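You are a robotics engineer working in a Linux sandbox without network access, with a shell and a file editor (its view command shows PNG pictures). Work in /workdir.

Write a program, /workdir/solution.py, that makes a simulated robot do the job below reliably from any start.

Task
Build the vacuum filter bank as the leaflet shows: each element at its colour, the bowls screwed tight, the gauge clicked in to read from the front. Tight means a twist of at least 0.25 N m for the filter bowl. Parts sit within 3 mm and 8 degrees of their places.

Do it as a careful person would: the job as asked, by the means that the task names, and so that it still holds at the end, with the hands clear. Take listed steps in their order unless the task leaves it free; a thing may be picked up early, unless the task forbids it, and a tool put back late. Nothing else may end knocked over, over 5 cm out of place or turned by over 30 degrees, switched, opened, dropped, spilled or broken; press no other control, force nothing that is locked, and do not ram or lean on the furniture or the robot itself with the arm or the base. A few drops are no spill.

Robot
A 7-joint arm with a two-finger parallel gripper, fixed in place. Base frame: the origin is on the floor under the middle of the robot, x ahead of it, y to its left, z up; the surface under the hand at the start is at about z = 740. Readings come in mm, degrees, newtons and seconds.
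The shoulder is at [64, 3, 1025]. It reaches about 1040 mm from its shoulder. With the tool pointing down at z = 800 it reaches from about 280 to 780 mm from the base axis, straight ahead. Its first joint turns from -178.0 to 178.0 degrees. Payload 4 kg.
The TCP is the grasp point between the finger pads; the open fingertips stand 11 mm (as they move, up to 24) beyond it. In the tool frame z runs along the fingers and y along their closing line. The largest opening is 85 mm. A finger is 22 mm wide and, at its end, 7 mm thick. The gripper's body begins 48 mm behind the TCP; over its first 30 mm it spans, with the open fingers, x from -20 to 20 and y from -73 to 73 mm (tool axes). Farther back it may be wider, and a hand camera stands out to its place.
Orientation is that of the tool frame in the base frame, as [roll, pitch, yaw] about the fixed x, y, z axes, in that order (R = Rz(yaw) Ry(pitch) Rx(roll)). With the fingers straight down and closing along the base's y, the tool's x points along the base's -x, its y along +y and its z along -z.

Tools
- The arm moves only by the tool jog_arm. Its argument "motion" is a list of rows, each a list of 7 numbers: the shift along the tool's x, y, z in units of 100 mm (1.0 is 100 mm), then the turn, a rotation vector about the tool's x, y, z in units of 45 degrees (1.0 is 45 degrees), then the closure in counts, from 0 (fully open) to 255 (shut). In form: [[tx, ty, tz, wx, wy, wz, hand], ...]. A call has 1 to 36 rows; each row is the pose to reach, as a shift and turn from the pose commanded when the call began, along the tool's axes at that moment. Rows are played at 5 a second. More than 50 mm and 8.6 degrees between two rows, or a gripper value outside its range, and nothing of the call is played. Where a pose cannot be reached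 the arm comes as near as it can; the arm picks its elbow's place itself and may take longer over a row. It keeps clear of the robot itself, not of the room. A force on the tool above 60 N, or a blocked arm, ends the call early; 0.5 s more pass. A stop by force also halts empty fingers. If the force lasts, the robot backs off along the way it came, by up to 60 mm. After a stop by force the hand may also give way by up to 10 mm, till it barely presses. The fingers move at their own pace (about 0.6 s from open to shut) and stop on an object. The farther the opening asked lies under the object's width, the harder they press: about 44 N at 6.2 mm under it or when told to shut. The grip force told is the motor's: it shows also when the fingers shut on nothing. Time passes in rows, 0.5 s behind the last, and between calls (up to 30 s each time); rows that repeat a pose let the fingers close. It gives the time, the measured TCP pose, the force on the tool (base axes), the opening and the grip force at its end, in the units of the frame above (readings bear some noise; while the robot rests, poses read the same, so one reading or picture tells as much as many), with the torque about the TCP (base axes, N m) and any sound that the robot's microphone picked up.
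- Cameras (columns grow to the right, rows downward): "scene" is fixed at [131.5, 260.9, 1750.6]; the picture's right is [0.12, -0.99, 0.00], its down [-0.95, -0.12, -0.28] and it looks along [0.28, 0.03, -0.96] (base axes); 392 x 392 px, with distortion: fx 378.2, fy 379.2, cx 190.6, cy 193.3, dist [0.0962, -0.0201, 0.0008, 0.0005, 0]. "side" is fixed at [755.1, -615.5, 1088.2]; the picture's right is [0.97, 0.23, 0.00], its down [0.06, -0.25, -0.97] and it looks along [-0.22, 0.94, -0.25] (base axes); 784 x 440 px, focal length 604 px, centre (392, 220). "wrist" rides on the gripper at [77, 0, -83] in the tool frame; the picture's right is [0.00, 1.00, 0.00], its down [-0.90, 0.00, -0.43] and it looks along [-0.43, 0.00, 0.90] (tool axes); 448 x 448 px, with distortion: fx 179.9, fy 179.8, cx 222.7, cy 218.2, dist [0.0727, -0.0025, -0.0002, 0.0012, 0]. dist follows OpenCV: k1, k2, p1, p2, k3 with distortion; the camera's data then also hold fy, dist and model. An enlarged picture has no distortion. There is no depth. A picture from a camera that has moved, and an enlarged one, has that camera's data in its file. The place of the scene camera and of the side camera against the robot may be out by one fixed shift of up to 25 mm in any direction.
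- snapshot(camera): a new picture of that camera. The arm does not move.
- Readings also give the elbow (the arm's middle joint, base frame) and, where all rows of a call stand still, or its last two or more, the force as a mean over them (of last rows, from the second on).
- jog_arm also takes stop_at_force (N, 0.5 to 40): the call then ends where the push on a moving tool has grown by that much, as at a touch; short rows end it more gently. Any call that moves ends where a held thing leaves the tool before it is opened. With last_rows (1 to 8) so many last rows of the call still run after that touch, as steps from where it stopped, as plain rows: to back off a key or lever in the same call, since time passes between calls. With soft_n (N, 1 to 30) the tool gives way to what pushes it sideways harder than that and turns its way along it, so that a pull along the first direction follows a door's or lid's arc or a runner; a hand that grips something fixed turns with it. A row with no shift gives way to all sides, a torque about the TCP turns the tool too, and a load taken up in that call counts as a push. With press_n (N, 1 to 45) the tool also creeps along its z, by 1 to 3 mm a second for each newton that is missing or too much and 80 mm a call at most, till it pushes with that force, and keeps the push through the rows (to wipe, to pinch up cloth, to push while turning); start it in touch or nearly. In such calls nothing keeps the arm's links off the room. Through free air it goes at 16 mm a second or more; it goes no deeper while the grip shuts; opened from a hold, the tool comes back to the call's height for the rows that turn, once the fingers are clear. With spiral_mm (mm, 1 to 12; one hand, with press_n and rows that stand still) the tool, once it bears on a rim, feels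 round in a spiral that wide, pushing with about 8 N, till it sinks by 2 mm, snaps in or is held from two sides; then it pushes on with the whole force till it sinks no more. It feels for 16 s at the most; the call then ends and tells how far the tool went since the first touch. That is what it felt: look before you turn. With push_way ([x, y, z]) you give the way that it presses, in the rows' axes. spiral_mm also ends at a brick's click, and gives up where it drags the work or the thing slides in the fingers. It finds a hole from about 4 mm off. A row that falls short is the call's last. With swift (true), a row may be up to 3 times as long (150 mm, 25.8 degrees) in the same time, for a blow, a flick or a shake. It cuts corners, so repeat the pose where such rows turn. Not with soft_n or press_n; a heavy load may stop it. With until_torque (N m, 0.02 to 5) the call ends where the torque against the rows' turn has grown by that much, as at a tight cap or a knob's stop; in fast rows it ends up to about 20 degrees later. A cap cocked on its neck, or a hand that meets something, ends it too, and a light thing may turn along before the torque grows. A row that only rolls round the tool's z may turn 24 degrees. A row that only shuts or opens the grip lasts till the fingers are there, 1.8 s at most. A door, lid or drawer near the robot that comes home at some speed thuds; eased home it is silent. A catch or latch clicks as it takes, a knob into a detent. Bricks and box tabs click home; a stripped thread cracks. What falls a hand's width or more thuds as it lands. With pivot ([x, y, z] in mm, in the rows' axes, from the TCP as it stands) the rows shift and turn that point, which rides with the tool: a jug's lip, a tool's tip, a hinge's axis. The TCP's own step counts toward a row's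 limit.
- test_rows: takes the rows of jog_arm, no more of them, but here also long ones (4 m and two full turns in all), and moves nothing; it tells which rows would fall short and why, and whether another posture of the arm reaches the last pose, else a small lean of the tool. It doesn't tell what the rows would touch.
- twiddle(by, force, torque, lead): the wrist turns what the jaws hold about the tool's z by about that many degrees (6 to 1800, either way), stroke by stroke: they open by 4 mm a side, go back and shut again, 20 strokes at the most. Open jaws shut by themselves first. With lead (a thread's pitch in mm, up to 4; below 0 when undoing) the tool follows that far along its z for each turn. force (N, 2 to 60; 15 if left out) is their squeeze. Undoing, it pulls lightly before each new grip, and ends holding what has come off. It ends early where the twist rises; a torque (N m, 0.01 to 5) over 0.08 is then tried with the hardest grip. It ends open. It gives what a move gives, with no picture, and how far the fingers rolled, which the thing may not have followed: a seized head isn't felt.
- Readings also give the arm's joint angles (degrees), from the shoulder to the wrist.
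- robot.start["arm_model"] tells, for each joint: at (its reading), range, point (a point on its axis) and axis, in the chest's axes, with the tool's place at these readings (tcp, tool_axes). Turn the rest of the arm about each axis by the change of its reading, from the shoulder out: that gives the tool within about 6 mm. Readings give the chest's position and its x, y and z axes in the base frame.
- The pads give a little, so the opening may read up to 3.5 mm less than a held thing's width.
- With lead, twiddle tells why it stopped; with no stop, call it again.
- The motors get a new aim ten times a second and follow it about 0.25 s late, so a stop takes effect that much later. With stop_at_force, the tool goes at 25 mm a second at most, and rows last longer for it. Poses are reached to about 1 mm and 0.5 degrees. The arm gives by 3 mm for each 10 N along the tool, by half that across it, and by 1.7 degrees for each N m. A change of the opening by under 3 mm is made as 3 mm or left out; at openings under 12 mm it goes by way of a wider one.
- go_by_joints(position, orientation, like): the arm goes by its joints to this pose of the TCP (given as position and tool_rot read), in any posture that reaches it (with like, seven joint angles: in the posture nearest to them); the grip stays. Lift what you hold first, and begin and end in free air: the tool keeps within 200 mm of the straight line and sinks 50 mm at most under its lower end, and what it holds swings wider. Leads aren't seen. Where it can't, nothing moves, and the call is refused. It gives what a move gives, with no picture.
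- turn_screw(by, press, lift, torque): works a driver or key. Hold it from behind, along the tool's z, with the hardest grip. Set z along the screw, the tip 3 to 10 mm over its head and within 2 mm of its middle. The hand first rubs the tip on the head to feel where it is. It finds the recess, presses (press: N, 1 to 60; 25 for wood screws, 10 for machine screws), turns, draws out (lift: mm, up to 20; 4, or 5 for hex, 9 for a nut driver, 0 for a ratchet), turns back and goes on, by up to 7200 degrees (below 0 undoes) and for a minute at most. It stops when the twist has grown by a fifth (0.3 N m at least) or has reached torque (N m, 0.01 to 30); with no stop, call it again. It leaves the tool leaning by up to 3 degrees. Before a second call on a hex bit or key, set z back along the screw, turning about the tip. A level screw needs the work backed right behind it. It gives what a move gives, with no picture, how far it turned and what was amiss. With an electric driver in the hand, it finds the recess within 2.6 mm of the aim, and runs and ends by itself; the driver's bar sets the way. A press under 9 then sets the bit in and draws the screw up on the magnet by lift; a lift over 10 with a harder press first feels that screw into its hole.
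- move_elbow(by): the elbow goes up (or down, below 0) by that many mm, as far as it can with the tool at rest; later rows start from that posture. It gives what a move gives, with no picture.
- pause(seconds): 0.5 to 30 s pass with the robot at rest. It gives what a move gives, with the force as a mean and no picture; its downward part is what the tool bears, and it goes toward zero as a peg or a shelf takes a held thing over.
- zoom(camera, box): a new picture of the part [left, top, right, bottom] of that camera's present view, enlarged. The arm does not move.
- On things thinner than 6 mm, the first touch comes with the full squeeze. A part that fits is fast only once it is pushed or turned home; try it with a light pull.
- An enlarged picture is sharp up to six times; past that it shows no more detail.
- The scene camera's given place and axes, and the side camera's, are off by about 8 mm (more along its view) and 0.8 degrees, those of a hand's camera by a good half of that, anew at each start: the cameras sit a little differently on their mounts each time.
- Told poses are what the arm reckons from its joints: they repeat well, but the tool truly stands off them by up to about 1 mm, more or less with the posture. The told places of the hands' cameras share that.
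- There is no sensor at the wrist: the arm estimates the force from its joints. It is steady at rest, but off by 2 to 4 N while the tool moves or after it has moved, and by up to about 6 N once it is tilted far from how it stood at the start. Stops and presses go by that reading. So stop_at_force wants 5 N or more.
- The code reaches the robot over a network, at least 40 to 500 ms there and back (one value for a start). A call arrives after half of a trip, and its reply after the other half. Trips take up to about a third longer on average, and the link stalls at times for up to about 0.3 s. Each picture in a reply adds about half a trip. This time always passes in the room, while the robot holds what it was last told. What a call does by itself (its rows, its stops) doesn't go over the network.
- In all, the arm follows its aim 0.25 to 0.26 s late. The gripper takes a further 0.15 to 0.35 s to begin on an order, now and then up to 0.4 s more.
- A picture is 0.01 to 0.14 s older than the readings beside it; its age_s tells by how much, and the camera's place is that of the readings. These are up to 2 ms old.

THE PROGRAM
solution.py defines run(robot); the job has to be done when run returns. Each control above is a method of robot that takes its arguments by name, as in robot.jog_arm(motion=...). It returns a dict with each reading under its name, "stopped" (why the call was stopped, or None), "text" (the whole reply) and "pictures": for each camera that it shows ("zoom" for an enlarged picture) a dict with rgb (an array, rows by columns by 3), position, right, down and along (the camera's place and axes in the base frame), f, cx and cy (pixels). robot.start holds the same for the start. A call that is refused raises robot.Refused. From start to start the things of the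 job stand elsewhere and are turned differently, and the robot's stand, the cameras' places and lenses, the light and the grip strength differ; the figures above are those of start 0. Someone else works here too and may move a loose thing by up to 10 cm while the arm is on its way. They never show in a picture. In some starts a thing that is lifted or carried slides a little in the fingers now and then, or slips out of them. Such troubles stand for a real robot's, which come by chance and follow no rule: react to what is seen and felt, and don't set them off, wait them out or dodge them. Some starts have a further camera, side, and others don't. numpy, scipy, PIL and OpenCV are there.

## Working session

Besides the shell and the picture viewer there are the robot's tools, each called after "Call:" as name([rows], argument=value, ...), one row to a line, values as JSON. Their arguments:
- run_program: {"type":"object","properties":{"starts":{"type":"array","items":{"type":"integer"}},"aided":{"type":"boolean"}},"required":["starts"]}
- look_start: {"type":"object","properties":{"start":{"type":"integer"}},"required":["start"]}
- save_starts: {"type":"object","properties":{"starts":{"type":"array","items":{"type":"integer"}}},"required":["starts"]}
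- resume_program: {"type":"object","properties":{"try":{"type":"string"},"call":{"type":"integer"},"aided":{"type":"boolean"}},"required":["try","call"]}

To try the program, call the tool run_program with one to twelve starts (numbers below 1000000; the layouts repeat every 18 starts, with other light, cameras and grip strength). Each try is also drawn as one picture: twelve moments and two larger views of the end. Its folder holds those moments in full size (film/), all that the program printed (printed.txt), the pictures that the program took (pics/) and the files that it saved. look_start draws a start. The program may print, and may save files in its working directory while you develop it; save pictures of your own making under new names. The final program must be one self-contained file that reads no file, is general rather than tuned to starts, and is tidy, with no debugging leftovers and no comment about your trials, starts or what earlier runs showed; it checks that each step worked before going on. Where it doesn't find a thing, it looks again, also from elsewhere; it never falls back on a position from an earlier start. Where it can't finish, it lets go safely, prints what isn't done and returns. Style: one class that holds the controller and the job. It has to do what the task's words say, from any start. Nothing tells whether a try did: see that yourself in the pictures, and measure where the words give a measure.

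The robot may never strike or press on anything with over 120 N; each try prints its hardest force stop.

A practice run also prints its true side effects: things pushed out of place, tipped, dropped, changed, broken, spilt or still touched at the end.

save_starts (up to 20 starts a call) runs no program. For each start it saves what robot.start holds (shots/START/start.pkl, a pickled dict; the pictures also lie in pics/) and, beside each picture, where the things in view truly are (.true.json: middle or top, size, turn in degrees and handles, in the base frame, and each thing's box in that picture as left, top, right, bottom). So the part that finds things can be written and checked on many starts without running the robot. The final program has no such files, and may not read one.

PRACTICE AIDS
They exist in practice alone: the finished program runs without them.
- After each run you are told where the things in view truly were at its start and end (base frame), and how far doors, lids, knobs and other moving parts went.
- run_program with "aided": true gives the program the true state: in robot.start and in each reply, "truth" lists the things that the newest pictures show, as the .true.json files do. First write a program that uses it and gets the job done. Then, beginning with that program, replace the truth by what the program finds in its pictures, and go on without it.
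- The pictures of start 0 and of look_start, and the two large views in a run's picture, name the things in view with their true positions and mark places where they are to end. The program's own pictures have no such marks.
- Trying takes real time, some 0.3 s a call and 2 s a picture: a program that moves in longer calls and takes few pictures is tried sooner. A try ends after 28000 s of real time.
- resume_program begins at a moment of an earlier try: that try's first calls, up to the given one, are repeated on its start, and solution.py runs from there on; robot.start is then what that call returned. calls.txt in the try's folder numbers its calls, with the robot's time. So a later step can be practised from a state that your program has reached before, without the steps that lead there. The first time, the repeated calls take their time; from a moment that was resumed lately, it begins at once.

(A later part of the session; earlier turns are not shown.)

```bash
cd /workdir && cat src/10_geom.py src/45_parts.py src/60_arm.py src/65_grip.py
```

```text
import collections
import contextlib
import functools
import itertools
import math
from types import SimpleNamespace as Record

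import cv2
import numpy as np
from scipy.spatial.transform import Rotation

UP = np.array([0.0, 0.0, 1.0])


# ---------------------------------------------------------------- poses (4 x 4, mm)

def unit(v):
    return v / np.maximum(np.linalg.norm(v, axis=-1, keepdims=True), 1e-12)


def pose(rotation=np.eye(3), position=(0.0, 0.0, 0.0)):
    T = np.eye(4)
    T[:3, :3], T[:3, 3] = rotation, position
    return T


def inverse(T):
    return pose(T[:3, :3].T, -T[:3, :3].T @ T[:3, 3])


def apply(T, points):
    return np.asarray(points, float) @ T[:3, :3].T + T[:3, 3]


def shift(x=0.0, y=0.0, z=0.0):
    return pose(position=(x, y, z))


def turn(x=0.0, y=0.0, z=0.0):
    """Rotation by a rotation vector in degrees."""
    return pose(cv2.Rodrigues(np.radians([x, y, z]).astype(float))[0])


def twist_of(T):
    """Shift (mm) and rotation vector (degrees) of a pose."""
    return T[:3, 3].copy(), Rotation.from_matrix(T[:3, :3]).as_rotvec(degrees=True)


def angle_between(a, b):
    return math.degrees(math.acos(np.clip(unit(a) @ unit(b), -1.0, 1.0)))


def heading(v):
    return math.degrees(math.atan2(v[1], v[0]))


def wrap(degrees):
    return (degrees + 180.0) % 360.0 - 180.0


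def make_kind(name, shape, paint, rests, width, wall, bites, hover, entry, seat, lands=4.0, either_way=False):
    """A kind of part.

    paint: circles (radius, z) on the surface that bears its colour.  rests: the tilts that it can come to rest in.
    width, wall: its width between the jaws and the stretch of its axis that has this width.
    bites: where on its axis the pads take it and how far their tips pass that point, the best first.
    hover, entry, seat: the heights of its foot over the table where its mate shows under it, where it meets it
    and where it is home.  lands: how far over home it may come to rest once it has found its mate.
    either_way: its two ends are alike.
    """
    skin = [circle_points(0, 0, r, z, 16) for _, _, r, bottom, top in (*shape.cylinders, *shape.glass)
            for z in np.linspace(bottom, top, 2 + int((top - bottom) / 10))]
    skin, height = np.concatenate(skin), shape.bounds[1, 2]
    return Record(name=name, shape=shape, paint=np.concatenate([circle_points(0, 0, r, z, 24) for r, z in paint]),
                  rests=rests, width=width, wall=wall, bites=bites, hover=hover, entry=entry, seat=seat,
                  lands=lands, either_way=either_way,
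                  height=height, middle=height / 2 * UP, skin=skin, balls=np.column_stack([skin, np.zeros(len(skin))]),
                  other_way=shift(z=height) @ turn(y=180), size=float(np.linalg.norm(np.ptp(shape.bounds, axis=0)[1:])))


def hollow(outer, inner, height, bevel=0.0):
    return make_shape(cylinders=[(0, 0, outer, 0, height)], bore=inner if height < inner else 0.0,
                      circles=[(0, 0, r, z) for r in (outer, inner) for z in (bevel, height - bevel)])


RING = make_kind(
    "seal ring", hollow(26.0, 20.8, 5.0, bevel=0.7), paint=[(23.4, 2.5)], rests=(), either_way=True,
    width=52.0, wall=(0, 5), bites=[], hover=76.0, entry=BOSS_TOP, seat=BAR_TOP)
TUBE = make_kind(
    "core tube", hollow(7.9, 5.25, 50.0), paint=[(6.5, 0), (6.5, 50)], rests=(0, 90), either_way=True,
    width=16.0, wall=(0, 50), bites=[(37, 10), (34, 4), (32, 1), (32, -2), (20, 0)], hover=80.0, entry=SPIGOT_TOP, seat=BOSS_TOP)
ELEMENT = make_kind(
    "filter element", hollow(16.15, 9.1, 42.0), paint=[(12.5, 0), (16.0, 21), (12.5, 42)], rests=(0, 18, 90), either_way=True,
    width=32.9, wall=(0, 42), bites=[(31, 10), (29, 4)], hover=150.0, entry=BOSS_TOP + TUBE.height, seat=BOSS_TOP)
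BOWL = make_kind(
    "filter bowl",
    make_shape(cylinders=[(0, 0, 25.8, 0, 12.1)], glass=[(0, 0, 24.5, 12.1, 60), (0, 0, 22, 60, 68.4)],
               dome=(15.5, 60, 9), circles=[(0, 0, r, z) for r in (25.8, 21.2) for z in (0, 12.1)]),
    paint=[(23.4, 0), (25.8, 6), (23.4, 12.1)], rests=(0, 91, 180),
    width=49.0, wall=(13, 60), bites=[(47, 9), (40, 8)], hover=125.0, entry=BOSS_TOP, seat=BAR_TOP + RING.height, lands=7.0)
GAUGE = make_kind(
    "vacuum gauge",
    make_shape(cylinders=[(0, 0, 19.9, 17.5, 34), (0, 0, 18, 34, 35), (0, 0, 7, 11, 17.5), (0, 0, 4.9, 0, 11)],
               circles=[(0, 0, 18, 35), (0, 0, 19.75, 34), (0, 0, 19.75, 17.5), (0, 0, 4.9, 0)]),
    paint=[(5, 35), (12, 35)], rests=(0, 50, 90, 180),
    width=40.0, wall=(17.5, 34), bites=[(26, 10), (26, 5), (24, 4)], hover=70.0, entry=SOCKET_TOP, seat=SOCKET_TOP - 11.0)
KINDS = (RING, TUBE, ELEMENT, BOWL, GAUGE)
NEEDLE_AT_REST = 210.0
HOLE_PITCH = 6.67
THREAD_PITCH, THREAD_TURN = 2.0, 1080.0


def seat_of(kind, station):
    return shift(SEATS[station], 0.0, kind.seat)


def at_home(kind, home, T):
    """Whether a part at T sits in the seat that is at home."""
    off, height = twist_of(inverse(home) @ T)[0], 4.5 if kind in (TUBE, ELEMENT) else 2.4
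    return np.hypot(*off[:2]) < 2.0 and abs(off[2]) < height and angle_between(T[:3, 2], UP) < 5.0


def middle_of(kind, T):
    return apply(T, kind.middle)


def set_on_origin(kind, T):
    """The shift that brings a part's middle over the origin and its lowest point to height nil."""
    return shift(*-middle_of(kind, T)[:2], -apply(T, kind.skin)[:, 2].min())


# ---------------------------------------------------------------- the hand and the arm

POINT_DOWN = pose(np.diag([1.0, -1.0, -1.0]))
FULL_OPENING = 85.2


def counts_for(opening):
    return float(np.clip((FULL_OPENING - opening) / 0.3335, 0, 255))


def tip_reach(opening):
    """How far the fingertips stand beyond the TCP; they swing forward as they shut."""
    return 11.0 + math.sqrt(57.5 ** 2 - (37.0 - (85.4 - opening) / 2) ** 2) - 44.0


def hand_boxes(opening):
    """The hand in the tool frame: (low corner, high corner, margin wanted round it)."""
    h, tip = opening / 2, tip_reach(opening)
    finger = [(11, h, h + 7, tip - 38, tip, 0.0), (8, h + 7, h + 13.5, tip - 38, tip - 5, 0.5),
              (14, h - 1, h + 31, tip - 58, tip - 38, 1.5), (19.5, max(h - 16, 0), max(h + 30, 52), -72, tip - 54, 3.0)]
    boxes = [((-x, min(s * y0, s * y1), z0), (x, max(s * y0, s * y1), z1), margin)
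             for x, y0, y1, z0, z1, margin in finger for s in (-1, 1)]
    return boxes + [((-20, -70, -108), (20, 70, -62), 4.0), ((-54, -38, -140), (38, 38, -92), 5.0),
                    ((64, -15, -114), (100, 15, -80), 6.0), ((38, -49, -172), (78, 49, -138), 6.0)]


def hand_shape(opening):
    """What of the hand can stand in the hand camera's way."""
    return make_shape(boxes=[box[:2] for box in hand_boxes(opening)[:-3]])


def finger_sides(opening):
    """The long edges of the fingertips' pale sides, which face the hand camera."""
    h, tip = opening / 2, tip_reach(opening)
    return make_shape(boxes=[((0, 0, -200), (1, 1, -199))],
                      lines=[((11, s * (h + y), tip - 34), (11, s * (h + y), tip - 1)) for s in (-1, 1) for y in (1.5, 6.8)])


@functools.lru_cache(maxsize=None)
def hand_balls(opening):
    """The hand and the wrist as balls in the tool frame: rows of x, y, z, radius."""
    balls = [(0, 0, z, 52.0) for z in range(-170, -331, -40)]
    for low, high, margin in hand_boxes(opening):
        balls += [(*point, margin) for point in box_points(low, high, 4.5 + 3.0 * margin)]
    return np.array(balls, float)


def lowest_point(balls, T):
    return (apply(T, balls[:, :3])[:, 2] - balls[:, 3]).min()


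def shape_distance(shape, points):
    """Distance of points (in the shape's frame) from the shape; below nil inside it."""
    distance = np.full(len(points), np.inf)
    for x, y, r, bottom, top in np.concatenate([shape.cylinders, shape.glass]):
        out = np.hypot(points[:, 0] - x, points[:, 1] - y) - r
        over = np.abs(points[:, 2] - (bottom + top) / 2) - (top - bottom) / 2
        distance = np.minimum(distance, np.hypot(np.maximum(out, 0), np.maximum(over, 0))
                              + np.minimum(np.maximum(out, over), 0))
    for low, high in shape.boxes:
        out = np.abs(points - (low + high) / 2) - (high - low) / 2
        distance = np.minimum(distance, np.linalg.norm(np.maximum(out, 0), axis=1) + np.minimum(out.max(1), 0))
    return distance


def clearance(balls, poses, things, enough=20.0):
    """The least gap, up to enough, between balls carried through poses and the things (shape, pose)."""
    points = np.concatenate([apply(T, balls[:, :3]) for T in poses])
    radii = np.tile(balls[:, 3], len(poses))
    least = enough
    for shape, T in things:
        local = apply(inverse(T), points)
        near = np.all(np.abs(local - shape.bounds.mean(0)) - radii[:, None] < np.ptp(shape.bounds, axis=0) / 2 + least, 1)
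        if near.any():
            least = min(least, float((shape_distance(shape, local[near]) - radii[near]).min()))
    return least


def arm_measures(start):
    """Shoulder place, link lengths and joint ranges from the robot's own arm model."""
    model, chest = start["arm_model"], np.array(start["chest position"], float)
    points = np.array(model["point"] + [model["tcp"]], float)
    upper, fore, hand = (np.linalg.norm(points[b] - points[a]) for a, b in ((1, 3), (3, 5), (5, 7)))
    return Record(shoulder=chest + (*points[0, :2], points[1, 2]), upper=upper, fore=fore, hand=hand,
                  ranges=np.array(model["range"], float))


def postures(arm, tools):
    """For tool poses: the easiest elbow-up joint angles, and their strain (infinite where out of reach)."""
    tools = np.asarray(tools).reshape(-1, 4, 4)
    wrist = tools[:, :3, 3] - arm.hand * tools[:, :3, 2] - arm.shoulder
    span = np.linalg.norm(wrist, axis=1)
    bend = np.arccos(np.clip((span ** 2 - arm.upper ** 2 - arm.fore ** 2) / (2 * arm.upper * arm.fore), -1, 1))
    lift = np.arccos(wrist[:, 2] / span) - np.arctan2(arm.fore * np.sin(bend), arm.upper + arm.fore * np.cos(bend))
    swing = np.arctan2(wrist[:, 1], wrist[:, 0])
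    upright = Rotation.from_euler("ZY", np.stack([swing, lift], 1))
    elbow = Rotation.from_rotvec(bend[:, None] * (0, 1, 0))
    best, least = np.zeros((len(tools), 7)), np.full(len(tools), np.inf)
    for swivel in (0, -15, 15, -30, 30):
        upper = Rotation.from_rotvec(unit(wrist) * math.radians(swivel)) * upright
        u = upper.as_matrix()
        w = (upper * elbow).inv().as_matrix() @ tools[:, :3, :3] * (-1, -1, 1)
        back = np.where(u[:, 0, 2] * np.cos(swing) + u[:, 1, 2] * np.sin(swing) < 0, -1.0, 1.0)
        q = np.degrees(np.stack([
            np.arctan2(back * u[:, 1, 2], back * u[:, 0, 2]), back * np.arccos(np.clip(u[:, 2, 2], -1, 1)),
            -np.arctan2(back * u[:, 2, 1], -back * u[:, 2, 0]), bend, -np.arctan2(w[:, 1, 2], w[:, 0, 2]),
            np.arccos(np.clip(w[:, 2, 2], -1, 1)), -np.arctan2(w[:, 2, 1], -w[:, 2, 0])], 1))
        room = np.minimum(q - arm.ranges[:, 0], arm.ranges[:, 1] - q) - (20, 10, 20, 6, 40, 6, 20)
        room = np.column_stack([room, q[:, 5] - 12, q[:, 3] - 17])
        strain = ((np.maximum(1 - room / 25, 0) ** 2).sum(1) * 1.5 + (q[:, 6] / 130) ** 2 + (q[:, 4] / 120) ** 2
                  + (swivel / 25) ** 2)
        strain = np.where(room.min(1) < 0, np.inf, strain)
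        better = strain < least
        best[better], least[better] = q[better], strain[better]
    return best, least


def stance(arm, T):
    """A tool pose as bearing and distance from the shoulder, height, lean (two angles) and spin."""
    offset = T[:3, 3] - arm.shoulder
    local = turn(z=-heading(offset)) @ pose(T[:3, :3]) @ POINT_DOWN
    lean = unit(np.cross(UP, local[:3, 2])) * angle_between(UP, local[:3, 2])
    spin = heading((turn(*-lean) @ local)[:3, 0])
    return np.array([heading(offset), np.hypot(*offset[:2]), T[2, 3], lean[0], lean[1], spin])


def stance_pose(arm, bearing, distance, height, lean_x=0.0, lean_y=0.0, spin=0.0):
    return (shift(*arm.shoulder[:2]) @ turn(z=bearing) @ shift(distance, 0, height)
            @ turn(lean_x, lean_y) @ turn(z=spin) @ POINT_DOWN)


def within_reach(arm, T):
    """The pose drawn in toward the robot as far as the arm's length demands."""
    wrist = T[:3, 3] - arm.hand * T[:3, 2] - arm.shoulder
    allowed = math.sqrt(max((arm.upper + arm.fore - 6.0) ** 2 - wrist[2] ** 2, 0.0))
    return shift(*-unit(wrist[:2]) * max(np.hypot(*wrist[:2]) - allowed, 0.0)) @ T


def between(A, B, f):
    """The pose a fraction f of the way from A to B."""
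    move, rotation = twist_of(inverse(A) @ B)
    return A @ shift(*(f * move)) @ turn(*(f * rotation))


def pace(way, step):
    """Poses along a way, one for each row, at most step mm apart, starting and ending gently."""
    legs = [twist_of(inverse(A) @ B) for A, B in zip(way, way[1:])]
    marks = np.cumsum([0.0] + [max(np.linalg.norm(move) / step, np.linalg.norm(rotation) / 7.5, 1e-6)
                               for move, rotation in legs])
    speeds = np.ones(max(1, math.ceil(marks[-1])))
    if marks[-1] > 2:
        speeds = np.concatenate([[0.35, 0.7], speeds[2:], [0.7, 0.35]])
    rows = np.interp(np.cumsum(speeds) / speeds.sum() * marks[-1], marks, np.arange(len(way)))
    return [between(way[k], way[k + 1], at - k) for at in rows for k in [min(int(at), len(way) - 2)]]


# ---------------------------------------------------------------- ways to hold a part

PAD_HALF_WIDTH, PAD_LENGTH = 11.0, 36.0
JAW_PLAY, SQUEEZE, APPROACH = 11.0, 12.0, 85.0
STEEPEST = 77.0
RING_WALL, RING_FACES = 9.0, 6.2
HANGING_RING = shift(z=tip_reach(RING.height) + 18.0) @ turn(x=90) @ shift(*-RING.middle)
HOLD_VIEW = 170.0

# How a part may have moved between the pads: the spread of its pose, the slides, swings and tilts to try, and the doubt.
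SLIDES, SWINGS = (0, 3, 7, 12), (0, -9, 9, -22, 22)
SLIPS = (((0.02, 0.25, 3, 0.02, 0.02, 0.02), SLIDES, (0,), (0,), 0.0), ((3, 0.25, 3, 0.3, 5, 0.3), SLIDES, SWINGS, (0,), 0.1))
RING_SLIPS = (((2, 0.25, 1, 5, 5, 5), SLIDES[:2], SWINGS, (0,), 0.0), ((2, 1, 2, 8, 8, 5), (0,), SWINGS, (-32, -16, 16, 32), 0.1))


def make_grip(T, width, cost, lean=0.0, slack=0.0):
    """A way to hold a part: the tool's pose in the part's frame and the width between the pads.

    lean: of the fingers from the part's axis.  slack: how far their rounded tips may seem to reach into what it rests on.
    """
    return Record(pose=T, width=width, cost=cost, lean=lean, slack=slack, play=min(JAW_PLAY, width - 1.5))


def ring_grips():
    """A ring is taken by its wall, so that it stays round: on its stand with the outer finger slanting under it.

    One that stands on edge is taken by its flat faces, to be laid down.
    """
    def by_wall(side, tilt, depth):
        return (shift(z=RING.height / 2) @ POINT_DOWN @ shift(y=23.3 * side) @ turn(x=tilt * side)
                @ shift(y=-1.5 * side, z=depth - tip_reach(RING_WALL)))

    styles = ((0.0, 5.3, 0.0, 0.5), (32.0, 5.3, 1.0, 4.0), (0.0, 2.2, 4.0, 0.5))
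    return ([make_grip(by_wall(side, tilt, depth), RING_WALL, cost, slack=slack)
             for side in (-1, 1) for tilt, depth, cost, slack in styles]
            + [make_grip(inverse(HANGING_RING), RING_WALL, 0.0, lean=90.0)])


def end_grips(kind):
    """A part with flat ends that lies against something can be taken by these ends."""
    return [make_grip(shift(*kind.middle) @ turn(x=90) @ shift(x=aside, z=0.3 * kind.width - less - tip_reach(kind.height)),
                      kind.height, 8.0 + abs(aside) / 30 + 0.4 * less, lean=90.0)
            for aside in (0, -6, 6) for less in (0, 5)]


def grips_for(kind):
    """Ways to take a part."""
    if kind is RING:
        return ring_grips()
    low, high = kind.wall
    axis, tips, grips = np.linspace(low, high, 50)[:, None] * UP, tip_reach(kind.width), []
    for lean, (rank, (at, depth)) in itertools.product(range(-150, 151, 15), enumerate(kind.bites)):
        T = shift(z=at) @ turn(y=lean) @ POINT_DOWN @ shift(z=depth - tips)
        x, _, z = apply(inverse(T), axis).T
        on_pad = (np.abs(x) < PAD_HALF_WIDTH) & (z < tips) & (z > tips - PAD_LENGTH)
        if on_pad.mean() >= min(10.0 / (high - low), 0.75):
            grips.append(make_grip(T, kind.width, 0.5 * rank, abs(lean)))
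    return grips + ([] if kind is BOWL else end_grips(kind))


def let_go_height(kind, in_hand):
    """How far over its seat a held part has to be let go: the finger inside a ring is to stay off boss and spigot."""
    return np.interp(angle_between(in_hand[:3, 2], -UP), (5.0, 30.0), (28.0, 11.5)) if kind is RING else 0.0


def bowl_grip_height(turned):
    """The TCP's height over the seat, for a grip on a bowl that has been screwed on by so many degrees."""
    at, depth = BOWL.bites[0]
    return at - depth + tip_reach(BOWL.width) + THREAD_PITCH * max(THREAD_TURN - turned, 0.0) / 360


def slant(tool):
    """How far the fingers point off straight down."""
    return angle_between(tool[:3, 2], -UP)


def presenting(kind, in_hand, lying=False):
    """The tool pose that stands a held part on the origin, or lays it there.

    A ring is let go from as low as the fingers can get, and aslant if it hangs on edge, so that it falls flat.
    """
    axis = (POINT_DOWN @ in_hand)[:3, 2]
    goal = unit(axis * (1, 1, 0)) + UP * (kind is RING) if lying else UP
    tool = turn(*unit(np.cross(axis, goal)) * angle_between(axis, goal)) @ POINT_DOWN
    tool = set_on_origin(kind, tool @ in_hand) @ tool
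    if kind is RING:
        tool = shift(z=max(4.0 - lowest_point(hand_balls(round(2 * RING_WALL)), tool), 0.0)) @ tool
    return tool


def facing_hand(kind, in_hand):
    """A held part's pose, named so that a part with like ends has its top toward the hand."""
    return in_hand @ kind.other_way if kind.either_way and in_hand[2, 2] > 0 else in_hand
```

```bash
cd /workdir && cat src/70_job.py src/75_scene.py
```

```text
# ---------------------------------------------------------------- the job

TABLE = make_shape(boxes=[((-1500, -1500, -60), (1500, 1500, 0))])
COLUMN_AND_MAST = make_shape(cylinders=[(0, 0, 150, -1100, -200), (0, 0, 80, -200, 150), (-110, 170, 90, -300, 900)])
# The bench stands in a corner; in the frame of the board with the ring stands: its top, and the walls with a margin.
BENCH = np.array([(-385.0, -215.0), (1000.0, 600.0)])
WALLS = make_shape(boxes=[((-900, -1200, -700), (-325, 1200, 1200)), ((-900, -1200, -700), (-270, -250, 1200)),
                          ((-900, 560, -700), (1500, 900, 1200))])
CARRY_Z = TABLE_Z + 125.0
SAFE_Z = TABLE_Z + 380.0
SQUINT = -6.0
GIVE = 0.3
PATIENCE = 8
RING_PRESS_OPENING, GAUGE_PRESS_OPENING = 43.5, 30.0
CLICK_FORCE = 28.0
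BOWL_TORQUE, LEAST_BOWL_TORQUE, BOWL_PRESS, STROKE = 0.42, 0.32, 9.0, 280.0
PECKS = [(0.0, 0.0)] + [point[:2] for radius, count in ((0.9, 6), (1.8, 10), (0.4, 3), (2.7, 14))
                        for point in circle_points(0, 0, radius, 0, count)]
NEARBY = [(0.0, 0.0)] + [point[:2] for point in circle_points(0, 0, 3.0, 0, 8)]
VANTAGES = (((22, -12), (-22, -12)), ((-12, -32), (14, 6)), ((28, -25), (-14, 6)))
SURVEY_SPOTS = ([(-330, 10), (330, 10), (0, -10)], [(-480, -40), (-380, 240), (-60, 130)],
                [(380, 240), (560, 0)], [(-280, -170), (280, -170)], [(-540, 90), (-500, 400), (640, 300)])


class FilterBankBuilder:
    """Drives the arm and builds the filter bank.  A step that fails raises RuntimeError and is tried anew."""

    def __init__(self, robot):
        self.robot = robot
        self.arm = arm_measures(robot.start)
        self.jaws = self.camera_seat = np.eye(4)
        self.heard = ""
        self.note(robot.start)
        self.opening = FULL_OPENING
        self.lens = robot.start["pictures"]["wrist"]
        self.mount = inverse(self.tool) @ told_camera(self.lens)
        self.manifold = self.labels = None
        self.boards, self.fittings, self.leaflet = [], [], []
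        self.parts, self.shunned, self.crowded = [], [], []
        self.held = self.around = self.astray = None
        self.manifold_lost, self.vain_searches = False, 0

    # ------------------------------------------------------------ moving

    def note(self, reply):
        """Take in the readings of a reply; gives why its call was stopped, or None."""
        self.reply = reply
        told = pose(Rotation.from_euler("xyz", reply["tool_rot"], degrees=True).as_matrix(), reply["position"])
        self.tool = told @ self.jaws
        self.width = reply["gripper_width"]
        self.heard += str(reply.get("heard") or "")
        return reply["stopped"]

    def play(self, poses, **options):
        """Take the tool through poses, a row for each; gives why it stopped short, or None."""
        origin = self.tool
        while poses:
            twists = [twist_of(self.jaws @ inverse(origin) @ T @ inverse(self.jaws)) for T in poses[:36]]
            rows = [[*(move / 100), *(rotation / 45), counts_for(self.opening)] for move, rotation
                    in itertools.takewhile(lambda twist: np.linalg.norm(twist[1]) < 165, twists)]
            stop = self.note(self.robot.jog_arm(motion=np.array(rows).tolist(), **options))
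            if self.held:
                self.check_jaws()
            if "out of reach" in self.reply["text"]:
                self.shunned.append(poses[-1])
                return "out of reach"
            if stop:
                return stop
            origin, poses = poses[len(rows) - 1], poses[len(rows):]
        return None

    def check_jaws(self):
        """The opening tells when the held part has gone, and when a ring has swung round to hang by its flat faces."""
        part = self.held
        if self.width < part.grip.width - 5.0:
            self.leave()
            self.forget(part)
            raise RuntimeError(f"the {part.kind.name} has left the hand")
        if part.kind is RING and self.width < RING_FACES and part.grip.direct:
            part.grip.direct, part.in_hand = False, HANGING_RING
            raise RuntimeError("the seal ring has swung round in the hand")

    def move(self, *way, step=30.0):
        """A free move along a way that ends at rest.  Fingers that come off a thing they have pressed on are no mishap."""
        stop = self.play(pace([self.tool, *way], step) + [way[-1]] * 2)
        if stop and "left the tool" in stop and not self.held:
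            stop = self.play(pace([self.tool, *way], step) + [way[-1]] * 2)
        if stop:
            raise RuntimeError(f"a move ended early ({stop})")

    def feel(self, target, force=8.0, step=4.0):
        """Move slowly toward a pose; tells whether something was touched on the way."""
        return bool(self.play(pace([self.tool, target], step) + [target], stop_at_force=force))

    def set_jaws(self, opening):
        self.opening = float(np.clip(opening, 0.0, FULL_OPENING))
        return self.play([self.tool] * 2)

    def things(self, but=None):
        """All that the hand has to keep off, as shapes and poses."""
        return self.surroundings() + self.leaflet + self.fixtures() + self.standing(but)

    def surroundings(self):
        walls = [] if self.manifold is None else [(WALLS, self.bench())]
        return [(TABLE, shift(z=TABLE_Z)), (COLUMN_AND_MAST, shift(*self.arm.shoulder))] + walls

    def standing(self, but=None):
        return [(part.kind.shape, part.pose) for part in self.parts if part is not but and part is not self.held]

    def fixtures(self):
        return self.boards + self.fittings + ([] if self.manifold is None else [(MANIFOLD, self.manifold)])

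    def site(self):
        """The manifold's pose, turned so that y points away from the robot whichever way round it stands."""
        return max((self.manifold @ turn(z=yaw) for yaw in range(0, 360, 90)),
                   key=lambda T: T[:3, 1] @ (T[:3, 3] - self.arm.shoulder))

    def bench(self):
        """The pose of the board with the ring stands; till that is found, a guess from the manifold beside it."""
        return next((T for shape, T in self.fittings if shape is RING_STANDS), self.site() @ shift(x=-320.0))

    def bulk(self):
        """The hand and what it holds, as balls in the tool frame."""
        balls = hand_balls(round(self.width))
        if self.held:
            points = apply(self.held.in_hand, self.held.kind.skin)
            balls = np.concatenate([balls, np.column_stack([points, np.zeros(len(points))])])
        return balls

    def easiest(self, poses, costs, room):
        """The number of the best pose, by its cost, the arm's strain and room(number) in mm; None if none will do.

        Poses like one that has failed before come last.
        """
        poses = np.asarray(poses).reshape(-1, 4, 4)
        costs = np.asarray(costs) + postures(self.arm, poses)[1]
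        for T in self.shunned:
            alike = np.einsum("nij,ij->n", poses[:, :3, :3], T[:3, :3]) > 1 + 2 * math.cos(math.radians(28))
            costs += 8.0 * (alike & (np.linalg.norm(poses[:, :3, 3] - T[:3, 3], axis=1) < 100.0))
        best, least = None, np.inf
        for k in np.argsort(costs):
            if costs[k] >= least:
                break
            gap = room(k)
            total = costs[k] + 4.0 * max(0.0, 1.0 - gap / 8.0) ** 2
            if gap > 0 and total < least:
                best, least = k, total
        return best

    def route(self, target):
        """A clear way to a pose: up to the carrying height, round the robot's axis and down."""
        balls, start, end = self.bulk(), stance(self.arm, self.tool), stance(self.arm, target)
        for at, wrist in ((start, self.reply["joint angles"][6]), (end, postures(self.arm, target)[0][0, 6])):
            at[5] = wrist + wrap(at[5] - wrist)
        count = 2 + int(np.abs((end - start) / (3, 30, 30, 8, 8, 8)).max())

        def raised(T, floor):
            return shift(z=max(0.0, floor - lowest_point(balls, T))) @ T

        for floor, inward in ((CARRY_Z, 0), (CARRY_Z, 80), (CARRY_Z, 160), (CARRY_Z + 70, 80), (CARRY_Z + 160, 0)):
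            way = []
            for f in np.linspace(0, 1, count + inward // 20):
                at = start + f * (end - start)
                at[1] = max(at[1] - inward * math.sin(math.pi * f) ** 0.5, min(at[1], 380.0))
                way.append(within_reach(self.arm, raised(stance_pose(self.arm, *at), floor)))
            things = [thing for thing in self.things() if clearance(balls, way[:1], [thing], 3.0) > 2.0]
            if clearance(balls, way, things) >= np.clip(clearance(balls, [way[0], way[-1]], things) - 1.0, 2.0, 15.0):
                return way + [target]
        raise RuntimeError("no clear way")

    def travel(self, target):
        """Go to a pose by a clear way; an empty arm whose shoulder has wound itself round is straightened first."""
        if not self.held and abs(wrap(self.reply["joint angles"][0] - stance(self.arm, self.tool)[0])) > 60.0:
            self.unfold()
        self.move(*self.route(target), step=30.0 if self.held else 42.0)

    def unfold(self):
        """Rise, and bring the arm into its easiest posture with the hand camera on the far side."""
        self.play(pace([self.tool, within_reach(self.arm, shift(z=max(SAFE_Z - self.tool[2, 3], 1.0)) @ self.tool)], 35.0))
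        for bearing in np.clip(stance(self.arm, self.tool)[0], -55.0, 55.0) * np.array([1.0, 0.5, 0.0]):
            target = stance_pose(self.arm, bearing, 420.0, SAFE_Z)
            with contextlib.suppress(self.robot.Refused):
                self.note(self.robot.go_by_joints(position=target[:3, 3].tolist(), orientation=[180.0, 0.0, float(bearing)],
                                                  like=postures(self.arm, target)[0][0].tolist()))
                return

    # ------------------------------------------------------------ looking

    def view_of(self, picture):
        view = make_view(picture, told_camera(picture) @ self.camera_seat)
        view.told = told_camera(picture)
        view.tool = view.camera @ inverse(self.mount)
        view.hand = (hand_shape(self.width), view.tool)
        return view

    def snapshot(self):
        return self.view_of(self.robot.snapshot(camera="wrist")["pictures"]["wrist"])

    def zoom(self, point, size):
        """An enlarged view of the hand camera, size mm wide at the point."""
        x, y, depth = apply(inverse(self.tool @ self.mount), point)
        flat, limit = np.array([x, y]) / depth, min(np.shape(self.lens["rgb"])[:2])
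        middle = (self.lens["cx"], self.lens["cy"]) + self.lens["f"] * flat * (1 + self.lens["dist"][0] * flat @ flat)
        side = int(np.clip(self.lens["f"] * size / depth, limit / 6, limit))
        left, top = (int(v) for v in np.clip(middle - side / 2, 0, limit - side))
        return self.view_of(self.robot.zoom(camera="wrist", box=[left, top, left + side, top + side])["pictures"]["zoom"])

    def look(self, point, size, distance, lean=(0.0, 0.0), spin=0.0):
        """Bring the camera over a point, as near to the given lean and spin as is easy, and take a view."""
        camera = turn(y=SQUINT) @ shift(0, 0, -distance) @ turn(y=-SQUINT) @ shift(*-self.mount[:3, 3])
        frame = shift(*point) @ turn(z=heading(point - self.arm.shoulder))
        changes = np.array(list(itertools.product((0, -15, 15), (0, -12, -24, -36, 12), (0, -30, 30, -60, 60, -90, 90))))
        options = [frame @ turn(*(lean + change[:2])) @ turn(z=spin + change[2]) @ POINT_DOWN @ camera
                   for change in changes]
        around = point + np.array(list(itertools.product((-15, 15), (-15, 15), (0, 15))))
        hidden = [np.any([hidden_by(shape, apply(inverse(T), around), apply(inverse(T) @ option, self.mount[:3, 3]))
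                          for shape, T in self.leaflet] or [[False]], axis=0).mean() for option in options]
        k = self.easiest(options, np.abs(changes) @ (1 / 8, 1 / 8, 1 / 25) + 10.0 * np.array(hidden),
                         lambda k: clearance(self.bulk(), [options[k]], self.things(), 30.0) - 18.0)
        if k is None:
            raise RuntimeError("no place to look from")
        self.travel(options[k])
        return self.zoom(point, size)

    # ------------------------------------------------------------ the fixed things

    def locate_manifold(self):
        """Look round from high up till the manifold is found."""
        first = np.clip(stance(self.arm, self.tool)[0], -45.0, 45.0)
        for bearing, distance in [(first, 400.0), *itertools.product((10, 42, -25, -60), (420.0, 500.0))]:
            self.move(stance_pose(self.arm, bearing, distance, SAFE_Z), step=42.0)
            guess = find_manifold(self.snapshot(), 0.45)
            if guess is not None:
                bearing, distance = stance(self.arm, guess)[:2]
                self.move(stance_pose(self.arm, bearing, np.clip(distance - 60.0, 330.0, 520.0), SAFE_Z), step=42.0)
                self.manifold = find_manifold(self.zoom(guess[:3, 3], 440.0), 0.55)
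                if self.manifold is not None:
                    return
        raise RuntimeError("the manifold is not to be seen")

    def calibrate_camera(self):
        """View the manifold from all round, to learn how the hand camera truly sits and what the labels' colours are."""
        views, poses = [], []
        for lean, spin in (((0, 0), 0), ((0, -32), 0), ((0, -10), 90), ((30, 0), 80), ((-30, 0), -80), ((0, -10), -90)):
            view = self.look(apply(self.manifold, (0, 0, BAR_TOP)), 290.0, 240.0, lean, spin)
            T = fit(MANIFOLD, self.manifold, [view], (10, 10, 12, 1, 1, 2), (8, 6, 4, 3, 2, 1.5, 1), lambda v: [v.hand])
            if edge_support(MANIFOLD, T, view, [view.hand]) < 0.5:
                T = find_manifold(view, 0.55)
            if T is not None:
                views.append(view)
                poses.append(T)
        if len(views) < 4:
            raise RuntimeError("the manifold is not seen well enough")
        level = shift(*self.manifold[:2, 3], TABLE_Z) @ turn(z=heading(self.manifold[:3, 0]))
        self.camera_seat, self.manifold = calibrate(views, poses, level, lambda v: [v.hand])
        self.mount = self.mount @ self.camera_seat
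        self.labels = np.median([label_colours(view, self.manifold) for view in views], axis=0)

    def calibrate_jaws(self):
        """Look at the fingers, to learn how far to the side of the told TCP they truly meet."""
        self.set_jaws(40.0)
        view = self.zoom(self.tool[:3, 3], 90.0)
        view.camera = self.mount
        T = fit(finger_sides(self.width), np.eye(4), [view], (2, 3, 0.01, 0.01, 0.01, 0.01), (2.5, 1.5, 1, 0.7, 0.5))
        if edge_support(finger_sides(self.width), T, view) < 0.5:
            raise RuntimeError("the fingers are not seen well enough")
        self.jaws = self.jaws @ shift(y=T[1, 3])
        self.mount = shift(y=-T[1, 3]) @ self.mount
        self.note(self.reply)

    def locate_leaflet(self):
        """Find the leaflet, which stands tall enough to be in the hand's way."""
        site, found = self.site(), [(0.4, None)]
        for x in (0, -250, 250):
            view = self.look(apply(site, (x, 240, 60)), 620.0, 470.0, (0, -28))
            yaws = heading(site[:3, 0]) + np.arange(-45, 46, 3)
            found += find_level(LEAFLET, view, level_places(view, 5), yaws, LEAFLET_LEAN)
            support, T = max(found, key=lambda result: result[0])
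            self.leaflet = [] if T is None else [(LEAFLET, T)]
            if support > 0.55:
                return support

    def note_board(self, view):
        """Add a parts board that the view shows, if it is a new one."""
        view = blanked(view, self.leaflet + [(MANIFOLD, self.manifold)])
        yaws = heading(self.site()[:3, 0]) + np.arange(-45, 46, 3)
        for support, T in find_level(BOARD, view, level_places(view, 6), yaws)[:1]:
            if support > 0.62 and all(np.linalg.norm(T[:3, 3] - known[:3, 3]) > 200 for _, known in self.boards):
                has_stands = edge_support(RING_STANDS, T, view, [view.hand], 1.5) > 0.45
                self.boards.append((BOARD, T))
                self.fittings.append((RING_STANDS if has_stands else GAUGE_BLOCK, T))

    # ------------------------------------------------------------ the parts

    def lacking(self, kind):
        return (1 if kind is GAUGE else len(STATIONS)) - sum(part.kind is kind for part in self.parts)

    def forget(self, part):
        """Strike a part from the known ones; the search for it will begin where it last was."""
        self.parts = [other for other in self.parts if other is not part]
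        self.astray = np.array([*middle_of(part.kind, part.pose)[:2], TABLE_Z])

    def in_the_way(self, kind, but=None):
        """The known things that a loose part of that kind cannot reach into."""
        fittings = [(shape, T) for shape, T in self.fittings if not (kind is GAUGE and shape is GAUGE_BLOCK)]
        return fittings + [(MANIFOLD, self.manifold)] + self.standing(but)

    def without_known(self, view, kind, on_fixtures):
        """The view with what is known already left out; a ring may lie right on a fixed thing."""
        known = self.standing() if kind is RING or on_fixtures else self.in_the_way(kind)
        return blanked(view, [view.hand] + [(BOARD_RIM, T) for _, T in self.boards] + self.leaflet + known)

    def blockers(self, but=None):
        """A function that gives, for a view, all that may hide a part in it."""
        return lambda view: [view.hand, (MANIFOLD, self.manifold)] + self.fittings + self.standing(but)

    def survey(self, thorough=False):
        """Look over the table till no part is lacking, first where one has gone astray."""
        rounds = [apply(self.site(), [(x, y, 0) for x, y in spots]) for spots in SURVEY_SPOTS]
        if self.astray is not None:
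            rounds, self.astray, thorough = [[self.astray]] + rounds, None, True
        for spots in rounds:
            if not any(map(self.lacking, KINDS)):
                return
            views = []
            for spot in spots:
                self.persist(lambda: views.append(self.look(spot, 440.0, 380.0, (0, -8))), tries=2)
            for view in views:
                if len(self.boards) < 2:
                    self.note_board(view)
                self.recheck(view)
            tried = {kind.name: [] for kind in KINDS}
            for rule, kind in itertools.product([(0.42, 7, False), (0.3, 2, False)] + [(0.45, 2, True)] * thorough, KINDS):
                self.collect(kind, views, tried[kind.name], *rule)

    def recheck(self, view):
        """Examine anew the loose parts that a wide view ought to show and does not."""
        for part in [part for part in self.parts if not part.placed and part is not self.held]:
            kind, blockers = part.kind, self.blockers(but=part)(view) + self.leaflet
            T = fit(kind.shape, part.pose, [view], (1.5, 1.5, 0.01, 0.01, 0.01, 0.01), (2.5, 1.5), lambda _: blockers)
            if visible_edges(kind.shape, T, view, blockers)[2] > 0.6 and part_support(kind, T, view, blockers) < 0.36:
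                self.forget(part)
                self.persist(self.examine, kind, middle_of(kind, part.pose))

    def sightings(self, kind, view):
        """Where a wide view may show a part of that kind: (support, point)."""
        if kind is RING:
            return red_patches(view, self.labels)
        return [(support, middle_of(kind, T)) for support, T in find_parts(kind, view, self.fixtures(), self.labels)]

    def collect(self, kind, views, tried, least, most, on_fixtures):
        """Examine up to so many sightings of a kind in wide views, the likeliest first, till none of it is lacking."""
        if not self.lacking(kind):
            return
        sightings = [found for view in views for found in self.sightings(kind, self.without_known(view, kind, on_fixtures))]
        for support, middle in sorted(sightings, key=lambda sighting: -sighting[0]):
            taken = tried + [middle_of(part.kind, part.pose) for part in self.parts
                             if not part.placed and (part.kind is RING) == (kind is RING)]
            if support < least or not self.lacking(kind) or not most:
                break
            if self.on_bench(middle) and all(np.linalg.norm((middle - other)[:2]) > 0.4 * kind.width + 8 for other in taken):
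                tried.append(middle)
                most -= 1
                self.persist(self.examine, kind, middle, tries=2)

    def on_bench(self, point):
        local = apply(inverse(self.bench()), point)[:2]
        return np.all(local > BENCH[0]) and np.all(local < BENCH[1])

    def examine(self, kind, middle):
        """Look closely from two sides; a part of that kind that is there joins the known ones.  Gives it, or None."""
        known = self.leaflet + [(kind.shape, part.pose) for part in self.parts if part.kind is kind]
        leans = VANTAGES[self.vain_searches % len(VANTAGES)]
        if kind is RING:
            views = [self.look(middle, kind.size + 80.0, 215.0, lean) for lean in leans]
            T, redness = find_ring([blanked(view, known) for view in views], self.labels, middle)
            return self.admit(kind, [T], views, 0.3) if redness > 0.4 else None

        def shown_by(view):
            found = find_parts(kind, blanked(view, known), self.fixtures(), self.labels, self.standing(), middle, 30.0)
            return [T for _, T in found[:5]] if found and found[0][0] > 0.3 else []

        def ranged(poses, *views):
            return self.admit(kind, [at_true_height(kind, T, views, self.blockers()) for T in poses], views)

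        first = self.look(middle, kind.size + 65.0, 215.0, leans[0])
        poses = shown_by(first)
        second = self.look(middle_of(kind, poses[0]) if poses else middle, kind.size + 65.0, 215.0, leans[1])
        return ranged(poses, first, second) or ranged(shown_by(second), second, first)

    def admit(self, kind, poses, views, least=0.45):
        """Make a known part of the one of these poses that the views bear out best; gives it, or None."""
        blockers, solid = self.blockers(), self.boards + self.in_the_way(kind)
        fits = [settle(kind, T, views, blockers) for T in poses]
        fits = [(support, T) for T, support in fits if support > least and clearance(kind.balls, [T], solid) > -3.0]
        if not fits:
            return None
        support, T = max(fits, key=lambda result: result[0])
        colours = [part_colour(kind, T, view, blockers(view)) for view in views]
        if not all(right_colour(kind, colour, self.labels) for colour in colours):
            return None
        part = Record(kind=kind, pose=T, support=support, placed=False, done=False, station=None, dial_read=False, mishaps=0)
        if kind is ELEMENT:
            part.station = station_for(np.mean(colours, axis=0), self.labels)
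            if part.station is None or any(other.kind is kind and other.station == part.station for other in self.parts):
                return None
        if kind is GAUGE:
            readings = [reading for reading in (read_dial(T, view) for view in views) if reading is not None]
            if readings:
                part.pose, part.dial_read = readings[0], True
            elif T[2, 2] > 0.9:
                return None
        for station in range(len(STATIONS)) if kind in (RING, TUBE, ELEMENT) else ():
            home = self.manifold @ seat_of(kind, station)
            on_boss = kind is RING and np.linalg.norm((middle_of(kind, T) - home[:3, 3])[:2]) < 17.0
            if part.station in (None, station) and not self.fitted(kind, station) and (on_boss or at_home(kind, home, T)):
                part.placed, part.done, part.station = True, at_home(kind, home, T), station
        self.parts.append(part)
        return part
```

```bash
cd /workdir && ls runs/049_start76 runs/049_start76/film; tail -15 runs/049_start76/log.txt | cut -c1-200; cat devlog.py devrun.py
```

```text
runs/049_start76:
calls.txt
ck_128.pkl
ck_149.pkl
ck_177.pkl
ck_198.pkl
ck_216.pkl
ck_234.pkl
ck_270.pkl
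ck_289.pkl
ck_329.pkl
ck_347.pkl
ck_391.pkl
ck_434.pkl
ck_437.pkl
ck_503.pkl
film
film.png
log.txt
pics
printed.txt
shots.pkl
solution.py

runs/049_start76/film:
00_0s.png
01_64s.png
02_110s.png
03_147s.png
04_227s.png
05_340s.png
06_481s.png
07_671s.png
08_930s.png
09_1093s.png
10_1289s.png
11_1449s.png
[1428 c518 #137]    ! [509.3, 279.1, 811.6] F [-4.2, -3.3, 16.7] w 40.0 heard: snap
[1434 c522 #138] track 0.65 [-0.1, -0.3, 0.5] [-0.0, 0.0, 0.1]
[1434 c522 #138] measure vacuum gauge 3 True 0.73 [-0.0, -0.0, 1.6] [-0.7, -0.7, -0.0]
[1438 c524 #139] track 0.97 [-0.4, 0.3, 0.6] [-0.0, 0.0, 0.0]
[1438 c524 #139] measure filter bowl 0 True 0.55 [0.2, -0.1, -0.3] [-0.4, -0.4, 0.0]
[1438 c524 #139] verify filter bowl True
[1441 c526 #140] track 0.97 [0.1, 0.2, -0.2] [-0.0, 0.0, -0.0]
[1441 c526 #140] measure filter bowl 1 True 0.53 [0.1, -0.1, -0.2] [-0.4, -0.2, -0.0]
[1441 c526 #140] verify filter bowl True
[1444 c528 #141] track 0.96 [-0.2, -0.3, 0.0] [0.0, -0.0, -0.1]
[1444 c528 #141] measure vacuum gauge 3 True 0.76 [-0.0, -0.0, 1.0] [-0.3, -0.2, -0.0]
[1444 c528 #141] verify vacuum gauge True
[1446 c530 #142] track 0.96 [0.1, 0.2, -0.0] [-0.0, 0.0, 0.0]
[1446 c530 #142] measure filter bowl 2 True 0.56 [0.0, -0.0, -0.1] [-0.3, -0.3, 0.0]
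[1446 c530 #142] verify filter bowl True
import pickle, time, traceback
def P(T): return '%s %s'%(np.round(T[:3,3],1).tolist(), np.round(twist_of(T)[1],1).tolist())
class Budget(BaseException): pass
LOG=None
BUDGET=2300
UNTIL=None
F=FilterBankBuilder
class Dev(F):
    troubles=0; qlimit=55
    def __init__(self,robot):
        self.shots=[]; self.tag="start"; self.cks=[]; super().__init__(Counting(robot))
    def say(self,*a):
        global LOG
        LOG=LOG or open('log.txt','w'); print('[%4.0f c%d #%d]'%(self.reply['time'],self.robot.n,len(self.shots)-1),*a,file=LOG,flush=True)
    def view_of(self,pic):
        v=self.last=super().view_of(pic); v.n=len(self.shots); q=dict(pic); q['rgb']=cv2.imencode('.png',np.asarray(pic['rgb'],np.uint8))[1]
        self.shots.append(dict(pic=q,told=self.tool@inverse(self.jaws),mount=self.mount,seat=self.camera_seat,width=self.width,tag=self.tag,manifold=self.manifold,boards=list(self.boards),parts=[(p.kind.name,p.pose,p.placed) for p in self.parts],held=self.held and (self.held.kind.name,self.held.in_hand))); return v
    def note(self,reply):
        r=super().note(reply)
        if 'out of reach' in reply['text']: self.say('   q',np.round(reply['joint angles']).astype(int).tolist())
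        extra=[l for l in reply['text'].split('\n') if l.split(':')[0] not in ('hardest press of base, trunk or arm so far','stops so far','time','position','tool_rot','force','ft_torque','gripper_width','gripper_force','joint angles','elbow','chest position','chest axes','mean force',"joints allow a turn about the tool's z of",'truth')]
        if (r or extra) and reply['time']>0: self.say('   !',reply['position'],'F',reply['force'],'w',reply['gripper_width'],(' | '.join(extra) or r).replace('the force on the tool changed by as much as was asked','TOUCH').replace("; the commanded pose now lies on the row's line, as far along as the tool got",'')[:260])
        if reply['time']>BUDGET: raise Budget()
        return r
    def move(self,*way,**k):
        try: super().move(*way,**k)
        finally:
            q=np.array(self.reply['joint angles']); s=stance(self.arm,self.tool)
            if abs(wrap(q[0]-s[0]))>self.qlimit: self.say('   q',q.round().astype(int).tolist(),s.round().astype(int).tolist())
    def unfold(self):
        self.say('unfold'); super().unfold()
    def calibrate_camera(self):
        self.tag='cal'; super().calibrate_camera(); self.say('seat',P(self.camera_seat),'manifold',P(self.manifold))
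    def locate_leaflet(self):
        self.tag='leaf'; s=super().locate_leaflet(); self.say('leaflet',s,[(T[:2,3].round(),round(heading(T[:3,0]))) for _,T in self.leaflet])
    def survey(self,**k):
        self.tag='survey'; self.say('survey begins',k,self.astray); super().survey(**k); self.say('survey: boards',[(s is RING_STANDS,T[:2,3].round()) for s,T in self.fittings],'lacking',[self.lacking(k) for k in KINDS])
    def examine(self,kind,middle):
        self.tag='examine'; p=super().examine(kind,middle); self.tag='survey'
        self.say('examine',kind.name,middle.round(),'->',p and (middle_of(kind,p.pose).round(1).tolist(),'tilt',round(angle_between(p.pose[:3,2],UP),1),round(float(p.support),2),p.station,p.placed,p.dial_read and round(heading(p.pose[:3,0]),1)))
        return p
    def dump(self):
        pickle.dump(dict(shots=self.shots,seat=self.camera_seat,manifold=self.manifold,told_mount=self.mount@inverse(self.camera_seat),labels=self.labels,boards=self.boards,leaflet=self.leaflet,fittings=self.fittings),open('shots.pkl','wb'))
    def make_way(self,part):
        self.say('make_way',part.kind.name); super().make_way(part)
    def forget(self,part):
        self.say('forget',part.kind.name); super().forget(part)
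    def verify(self,part):
        r=super().verify(part); self.say('verify',part.kind.name,r); return r
    def plan_grip(self,part):
        t=time.process_time(); g=super().plan_grip(part)
        if g is None: self.say('NO GRIP',part.kind.name,'%.1fs'%(time.process_time()-t)); return
        self.say('grip',part.kind.name,'at',part.pose[:3,3].round(),'stance',stance(self.arm,part.pose@g.pose).round().astype(int).tolist(),'lean',g.lean,'w',g.width,g.direct,'%.1fs'%(time.process_time()-t)); return g
    def confirm(self,part,view):
        self.shots[-1]['tag']='confirm'; T=part.pose
        try: super().confirm(part,view)
        finally: self.say('confirm',round(part_support(part.kind,part.pose,view,self.blockers(part)(view),.5),2),(middle_of(part.kind,part.pose)-middle_of(part.kind,T)).round(1).tolist())
    def check_hold(self,view):
        self.shots[-1]['tag']='hold'; T=self.held.in_hand; s=super().check_hold(view); N=self.held.in_hand; self.shots[-1]['hold']=(self.held.kind.name,N)
        self.say('hold',round(s,2),'foot moved',(N[:3,3]-T[:3,3]).round(2).tolist(),'y',middle_of(self.held.kind,N)[1].round(2),'swing',twist_of(N@inverse(T))[1].round(1).tolist(),'w',self.width,self.reply['gripper_force']); return s
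    def note_hold(self,part,grip):
        T=inverse(self.tool)@part.pose; super().note_hold(part,grip); self.shots[-1]['tag']='ref'; self.shots[-1]['hold']=(part.kind.name,part.in_hand); self.say('ref moved',round(edge_support(part.kind.shape,self.last.tool@part.in_hand,self.last,self.blockers(part)(self.last),.5),2),(middle_of(part.kind,part.in_hand)-middle_of(part.kind,T)).round(2).tolist(),'w',self.width,self.reply['gripper_force'])
    def track_manifold(self,view):
        T=self.manifold; s=super().track_manifold(view); self.say('track',round(s,2),P(inverse(T)@self.manifold)); return s
    def calibrate_jaws(self):
        self.tag='jaws'; super().calibrate_jaws(); self.say('jaws',self.jaws[1,3].round(2))
    def state(self,tag):
        r=self.reply; self.say(tag,'p',r['position'],'rot',r['tool_rot'],'F',r['force'],'T',r['ft_torque'],'w',r['gripper_width'],r['gripper_force'],'q',np.round(r['joint angles']).astype(int).tolist())
    def measure(self,part,view):
        kind, blockers = part.kind, self.in_view(view, but=part) + [(MANIFOLD, self.manifold)] * (part.kind is RING)
        home=self.manifold@seat_of(kind,part.station); T=super().measure(part,view)
        if self.shots[-1]['tag']!='hold': self.shots[-1]['tag']='measure'
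        Q=T if T is not None else fit(kind.shape, home, [view], (0.3, 0.3, 3, 2, 2, 0.01), (1.5, 1, 0.7, 0.5), lambda _: blockers)
        self.say('measure',kind.name,part.station,T is not None,round(part_support(kind,Q,view,blockers,.5),2),P(inverse(home)@Q)); return T
    def lower(self,tool):
        n=self.robot.n
        try: super().lower(tool)
        finally: self.say('lower',self.held and self.held.kind.name,'calls',self.robot.n-n,'at',(inverse(tool)@self.tool)[:3,3].round(1).tolist())
    def twist(self,bowl,by,step):
        t0=self.reply['ft_torque'][2]; r=super().twist(bowl,by,step); self.state('twist by %.0f step %.0f -> %.1f %s T0 %.2f'%(by,step,r[0],r[1],t0)); return r
    def screw_down(self,bowl):
        r=super().screw_down(bowl); self.say('screwed',r,round(bowl.turned)); return r
    def centre_ring(self,ring):
        self.say('centre_ring',(inverse(self.manifold@seat_of(RING,ring.station))@ring.pose)[:3,2:].round(2).T.tolist()); super().centre_ring(ring)
    def set_down(self):
        self.say('set_down',self.held.kind.name); return super().set_down()
    def install(self,kind,station):
        if kind.name==UNTIL: raise Budget()
        self.say('== install',kind.name,station); super().install(kind,station)
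    def persist(self,step,*a,**k):
        name=getattr(step,'__name__','')
        if name=='install': checkpoint(self,a[0].name)
        def logged(*a):
            try: step(*a)
            except (RuntimeError,ValueError,self.robot.Refused) as e: self.say('!! TROUBLE in',name,':',str(e)[:200],traceback.format_exc()[-900:] if isinstance(e,ValueError) else ''); self.troubles+=1; raise
        return super().persist(logged,*a,**k)
CONST={id(v):k for k,v in dict(HANGING_RING=HANGING_RING,RING=RING,TUBE=TUBE,ELEMENT=ELEMENT,BOWL=BOWL,GAUGE=GAUGE,MANIFOLD=MANIFOLD,BOARD=BOARD,RING_STANDS=RING_STANDS,GAUGE_BLOCK=GAUGE_BLOCK,LEAFLET=LEAFLET,TABLE=TABLE,COLUMN_AND_MAST=COLUMN_AND_MAST).items()}
class Pk(pickle.Pickler):
    def persistent_id(self,o): return CONST.get(id(o))
class Upk(pickle.Unpickler):
    def persistent_load(self,k): return globals()[k]
class Counting:
    def __init__(self,robot,n=0): self.r=robot; self.n=n; self.start=robot.start; self.Refused=robot.Refused
    def __getattr__(self,k):
        def f(**a):
            self.n+=1; return getattr(self.r,k)(**a)
        return f
def checkpoint(d,tag=''):
    Pk(open('ck_%d.pkl'%d.robot.n,'wb')).dump({k:v for k,v in vars(d).items() if k not in ('robot','shots','last')})
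def restore(robot,run,n,at=None,patch=None):
    d=Dev.__new__(Dev); vars(d).update(Upk(open('/workdir/runs/%s/ck_%d.pkl'%(run,n),'rb')).load()); d.robot=Counting(robot,at or n); d.shots=[]
    vars(d).setdefault('vain_searches',0)
    if at: d.note(robot.start); d.opening=d.width
    if patch: patch(d)
    return d
def run(robot):
    import builtins
    cv2.setNumThreads(1)
    t=time.process_time(); real=builtins.print
    d=restore(robot,*RESUME(robot)) if RESUME else Dev(robot)
    globals()['print']=lambda *a,**k: real(*a,**k) if k else d.say('print:',*a)
    undone='cut'
    try:
        if RESUME:
            keep=Dev.persist; skip=[6]
            def persist(self,step,*a,**k):
                if skip[0]: skip[0]-=1; return True
                return keep(self,step,*a,**k)
            Dev.persist=persist
        undone=[(k.name,s) for k,s in d.build()]; d.finish()
    except Budget: pass
    except Exception: real(traceback.format_exc()[-700:])
    import resource
    real('UNDONE',undone,len(d.open_seats()),'troubles',d.troubles,'cpu %.0f'%(time.process_time()-t),'MB',resource.getrusage(resource.RUSAGE_SELF).ru_maxrss//1024)
    d.dump()
RESUME=None
```

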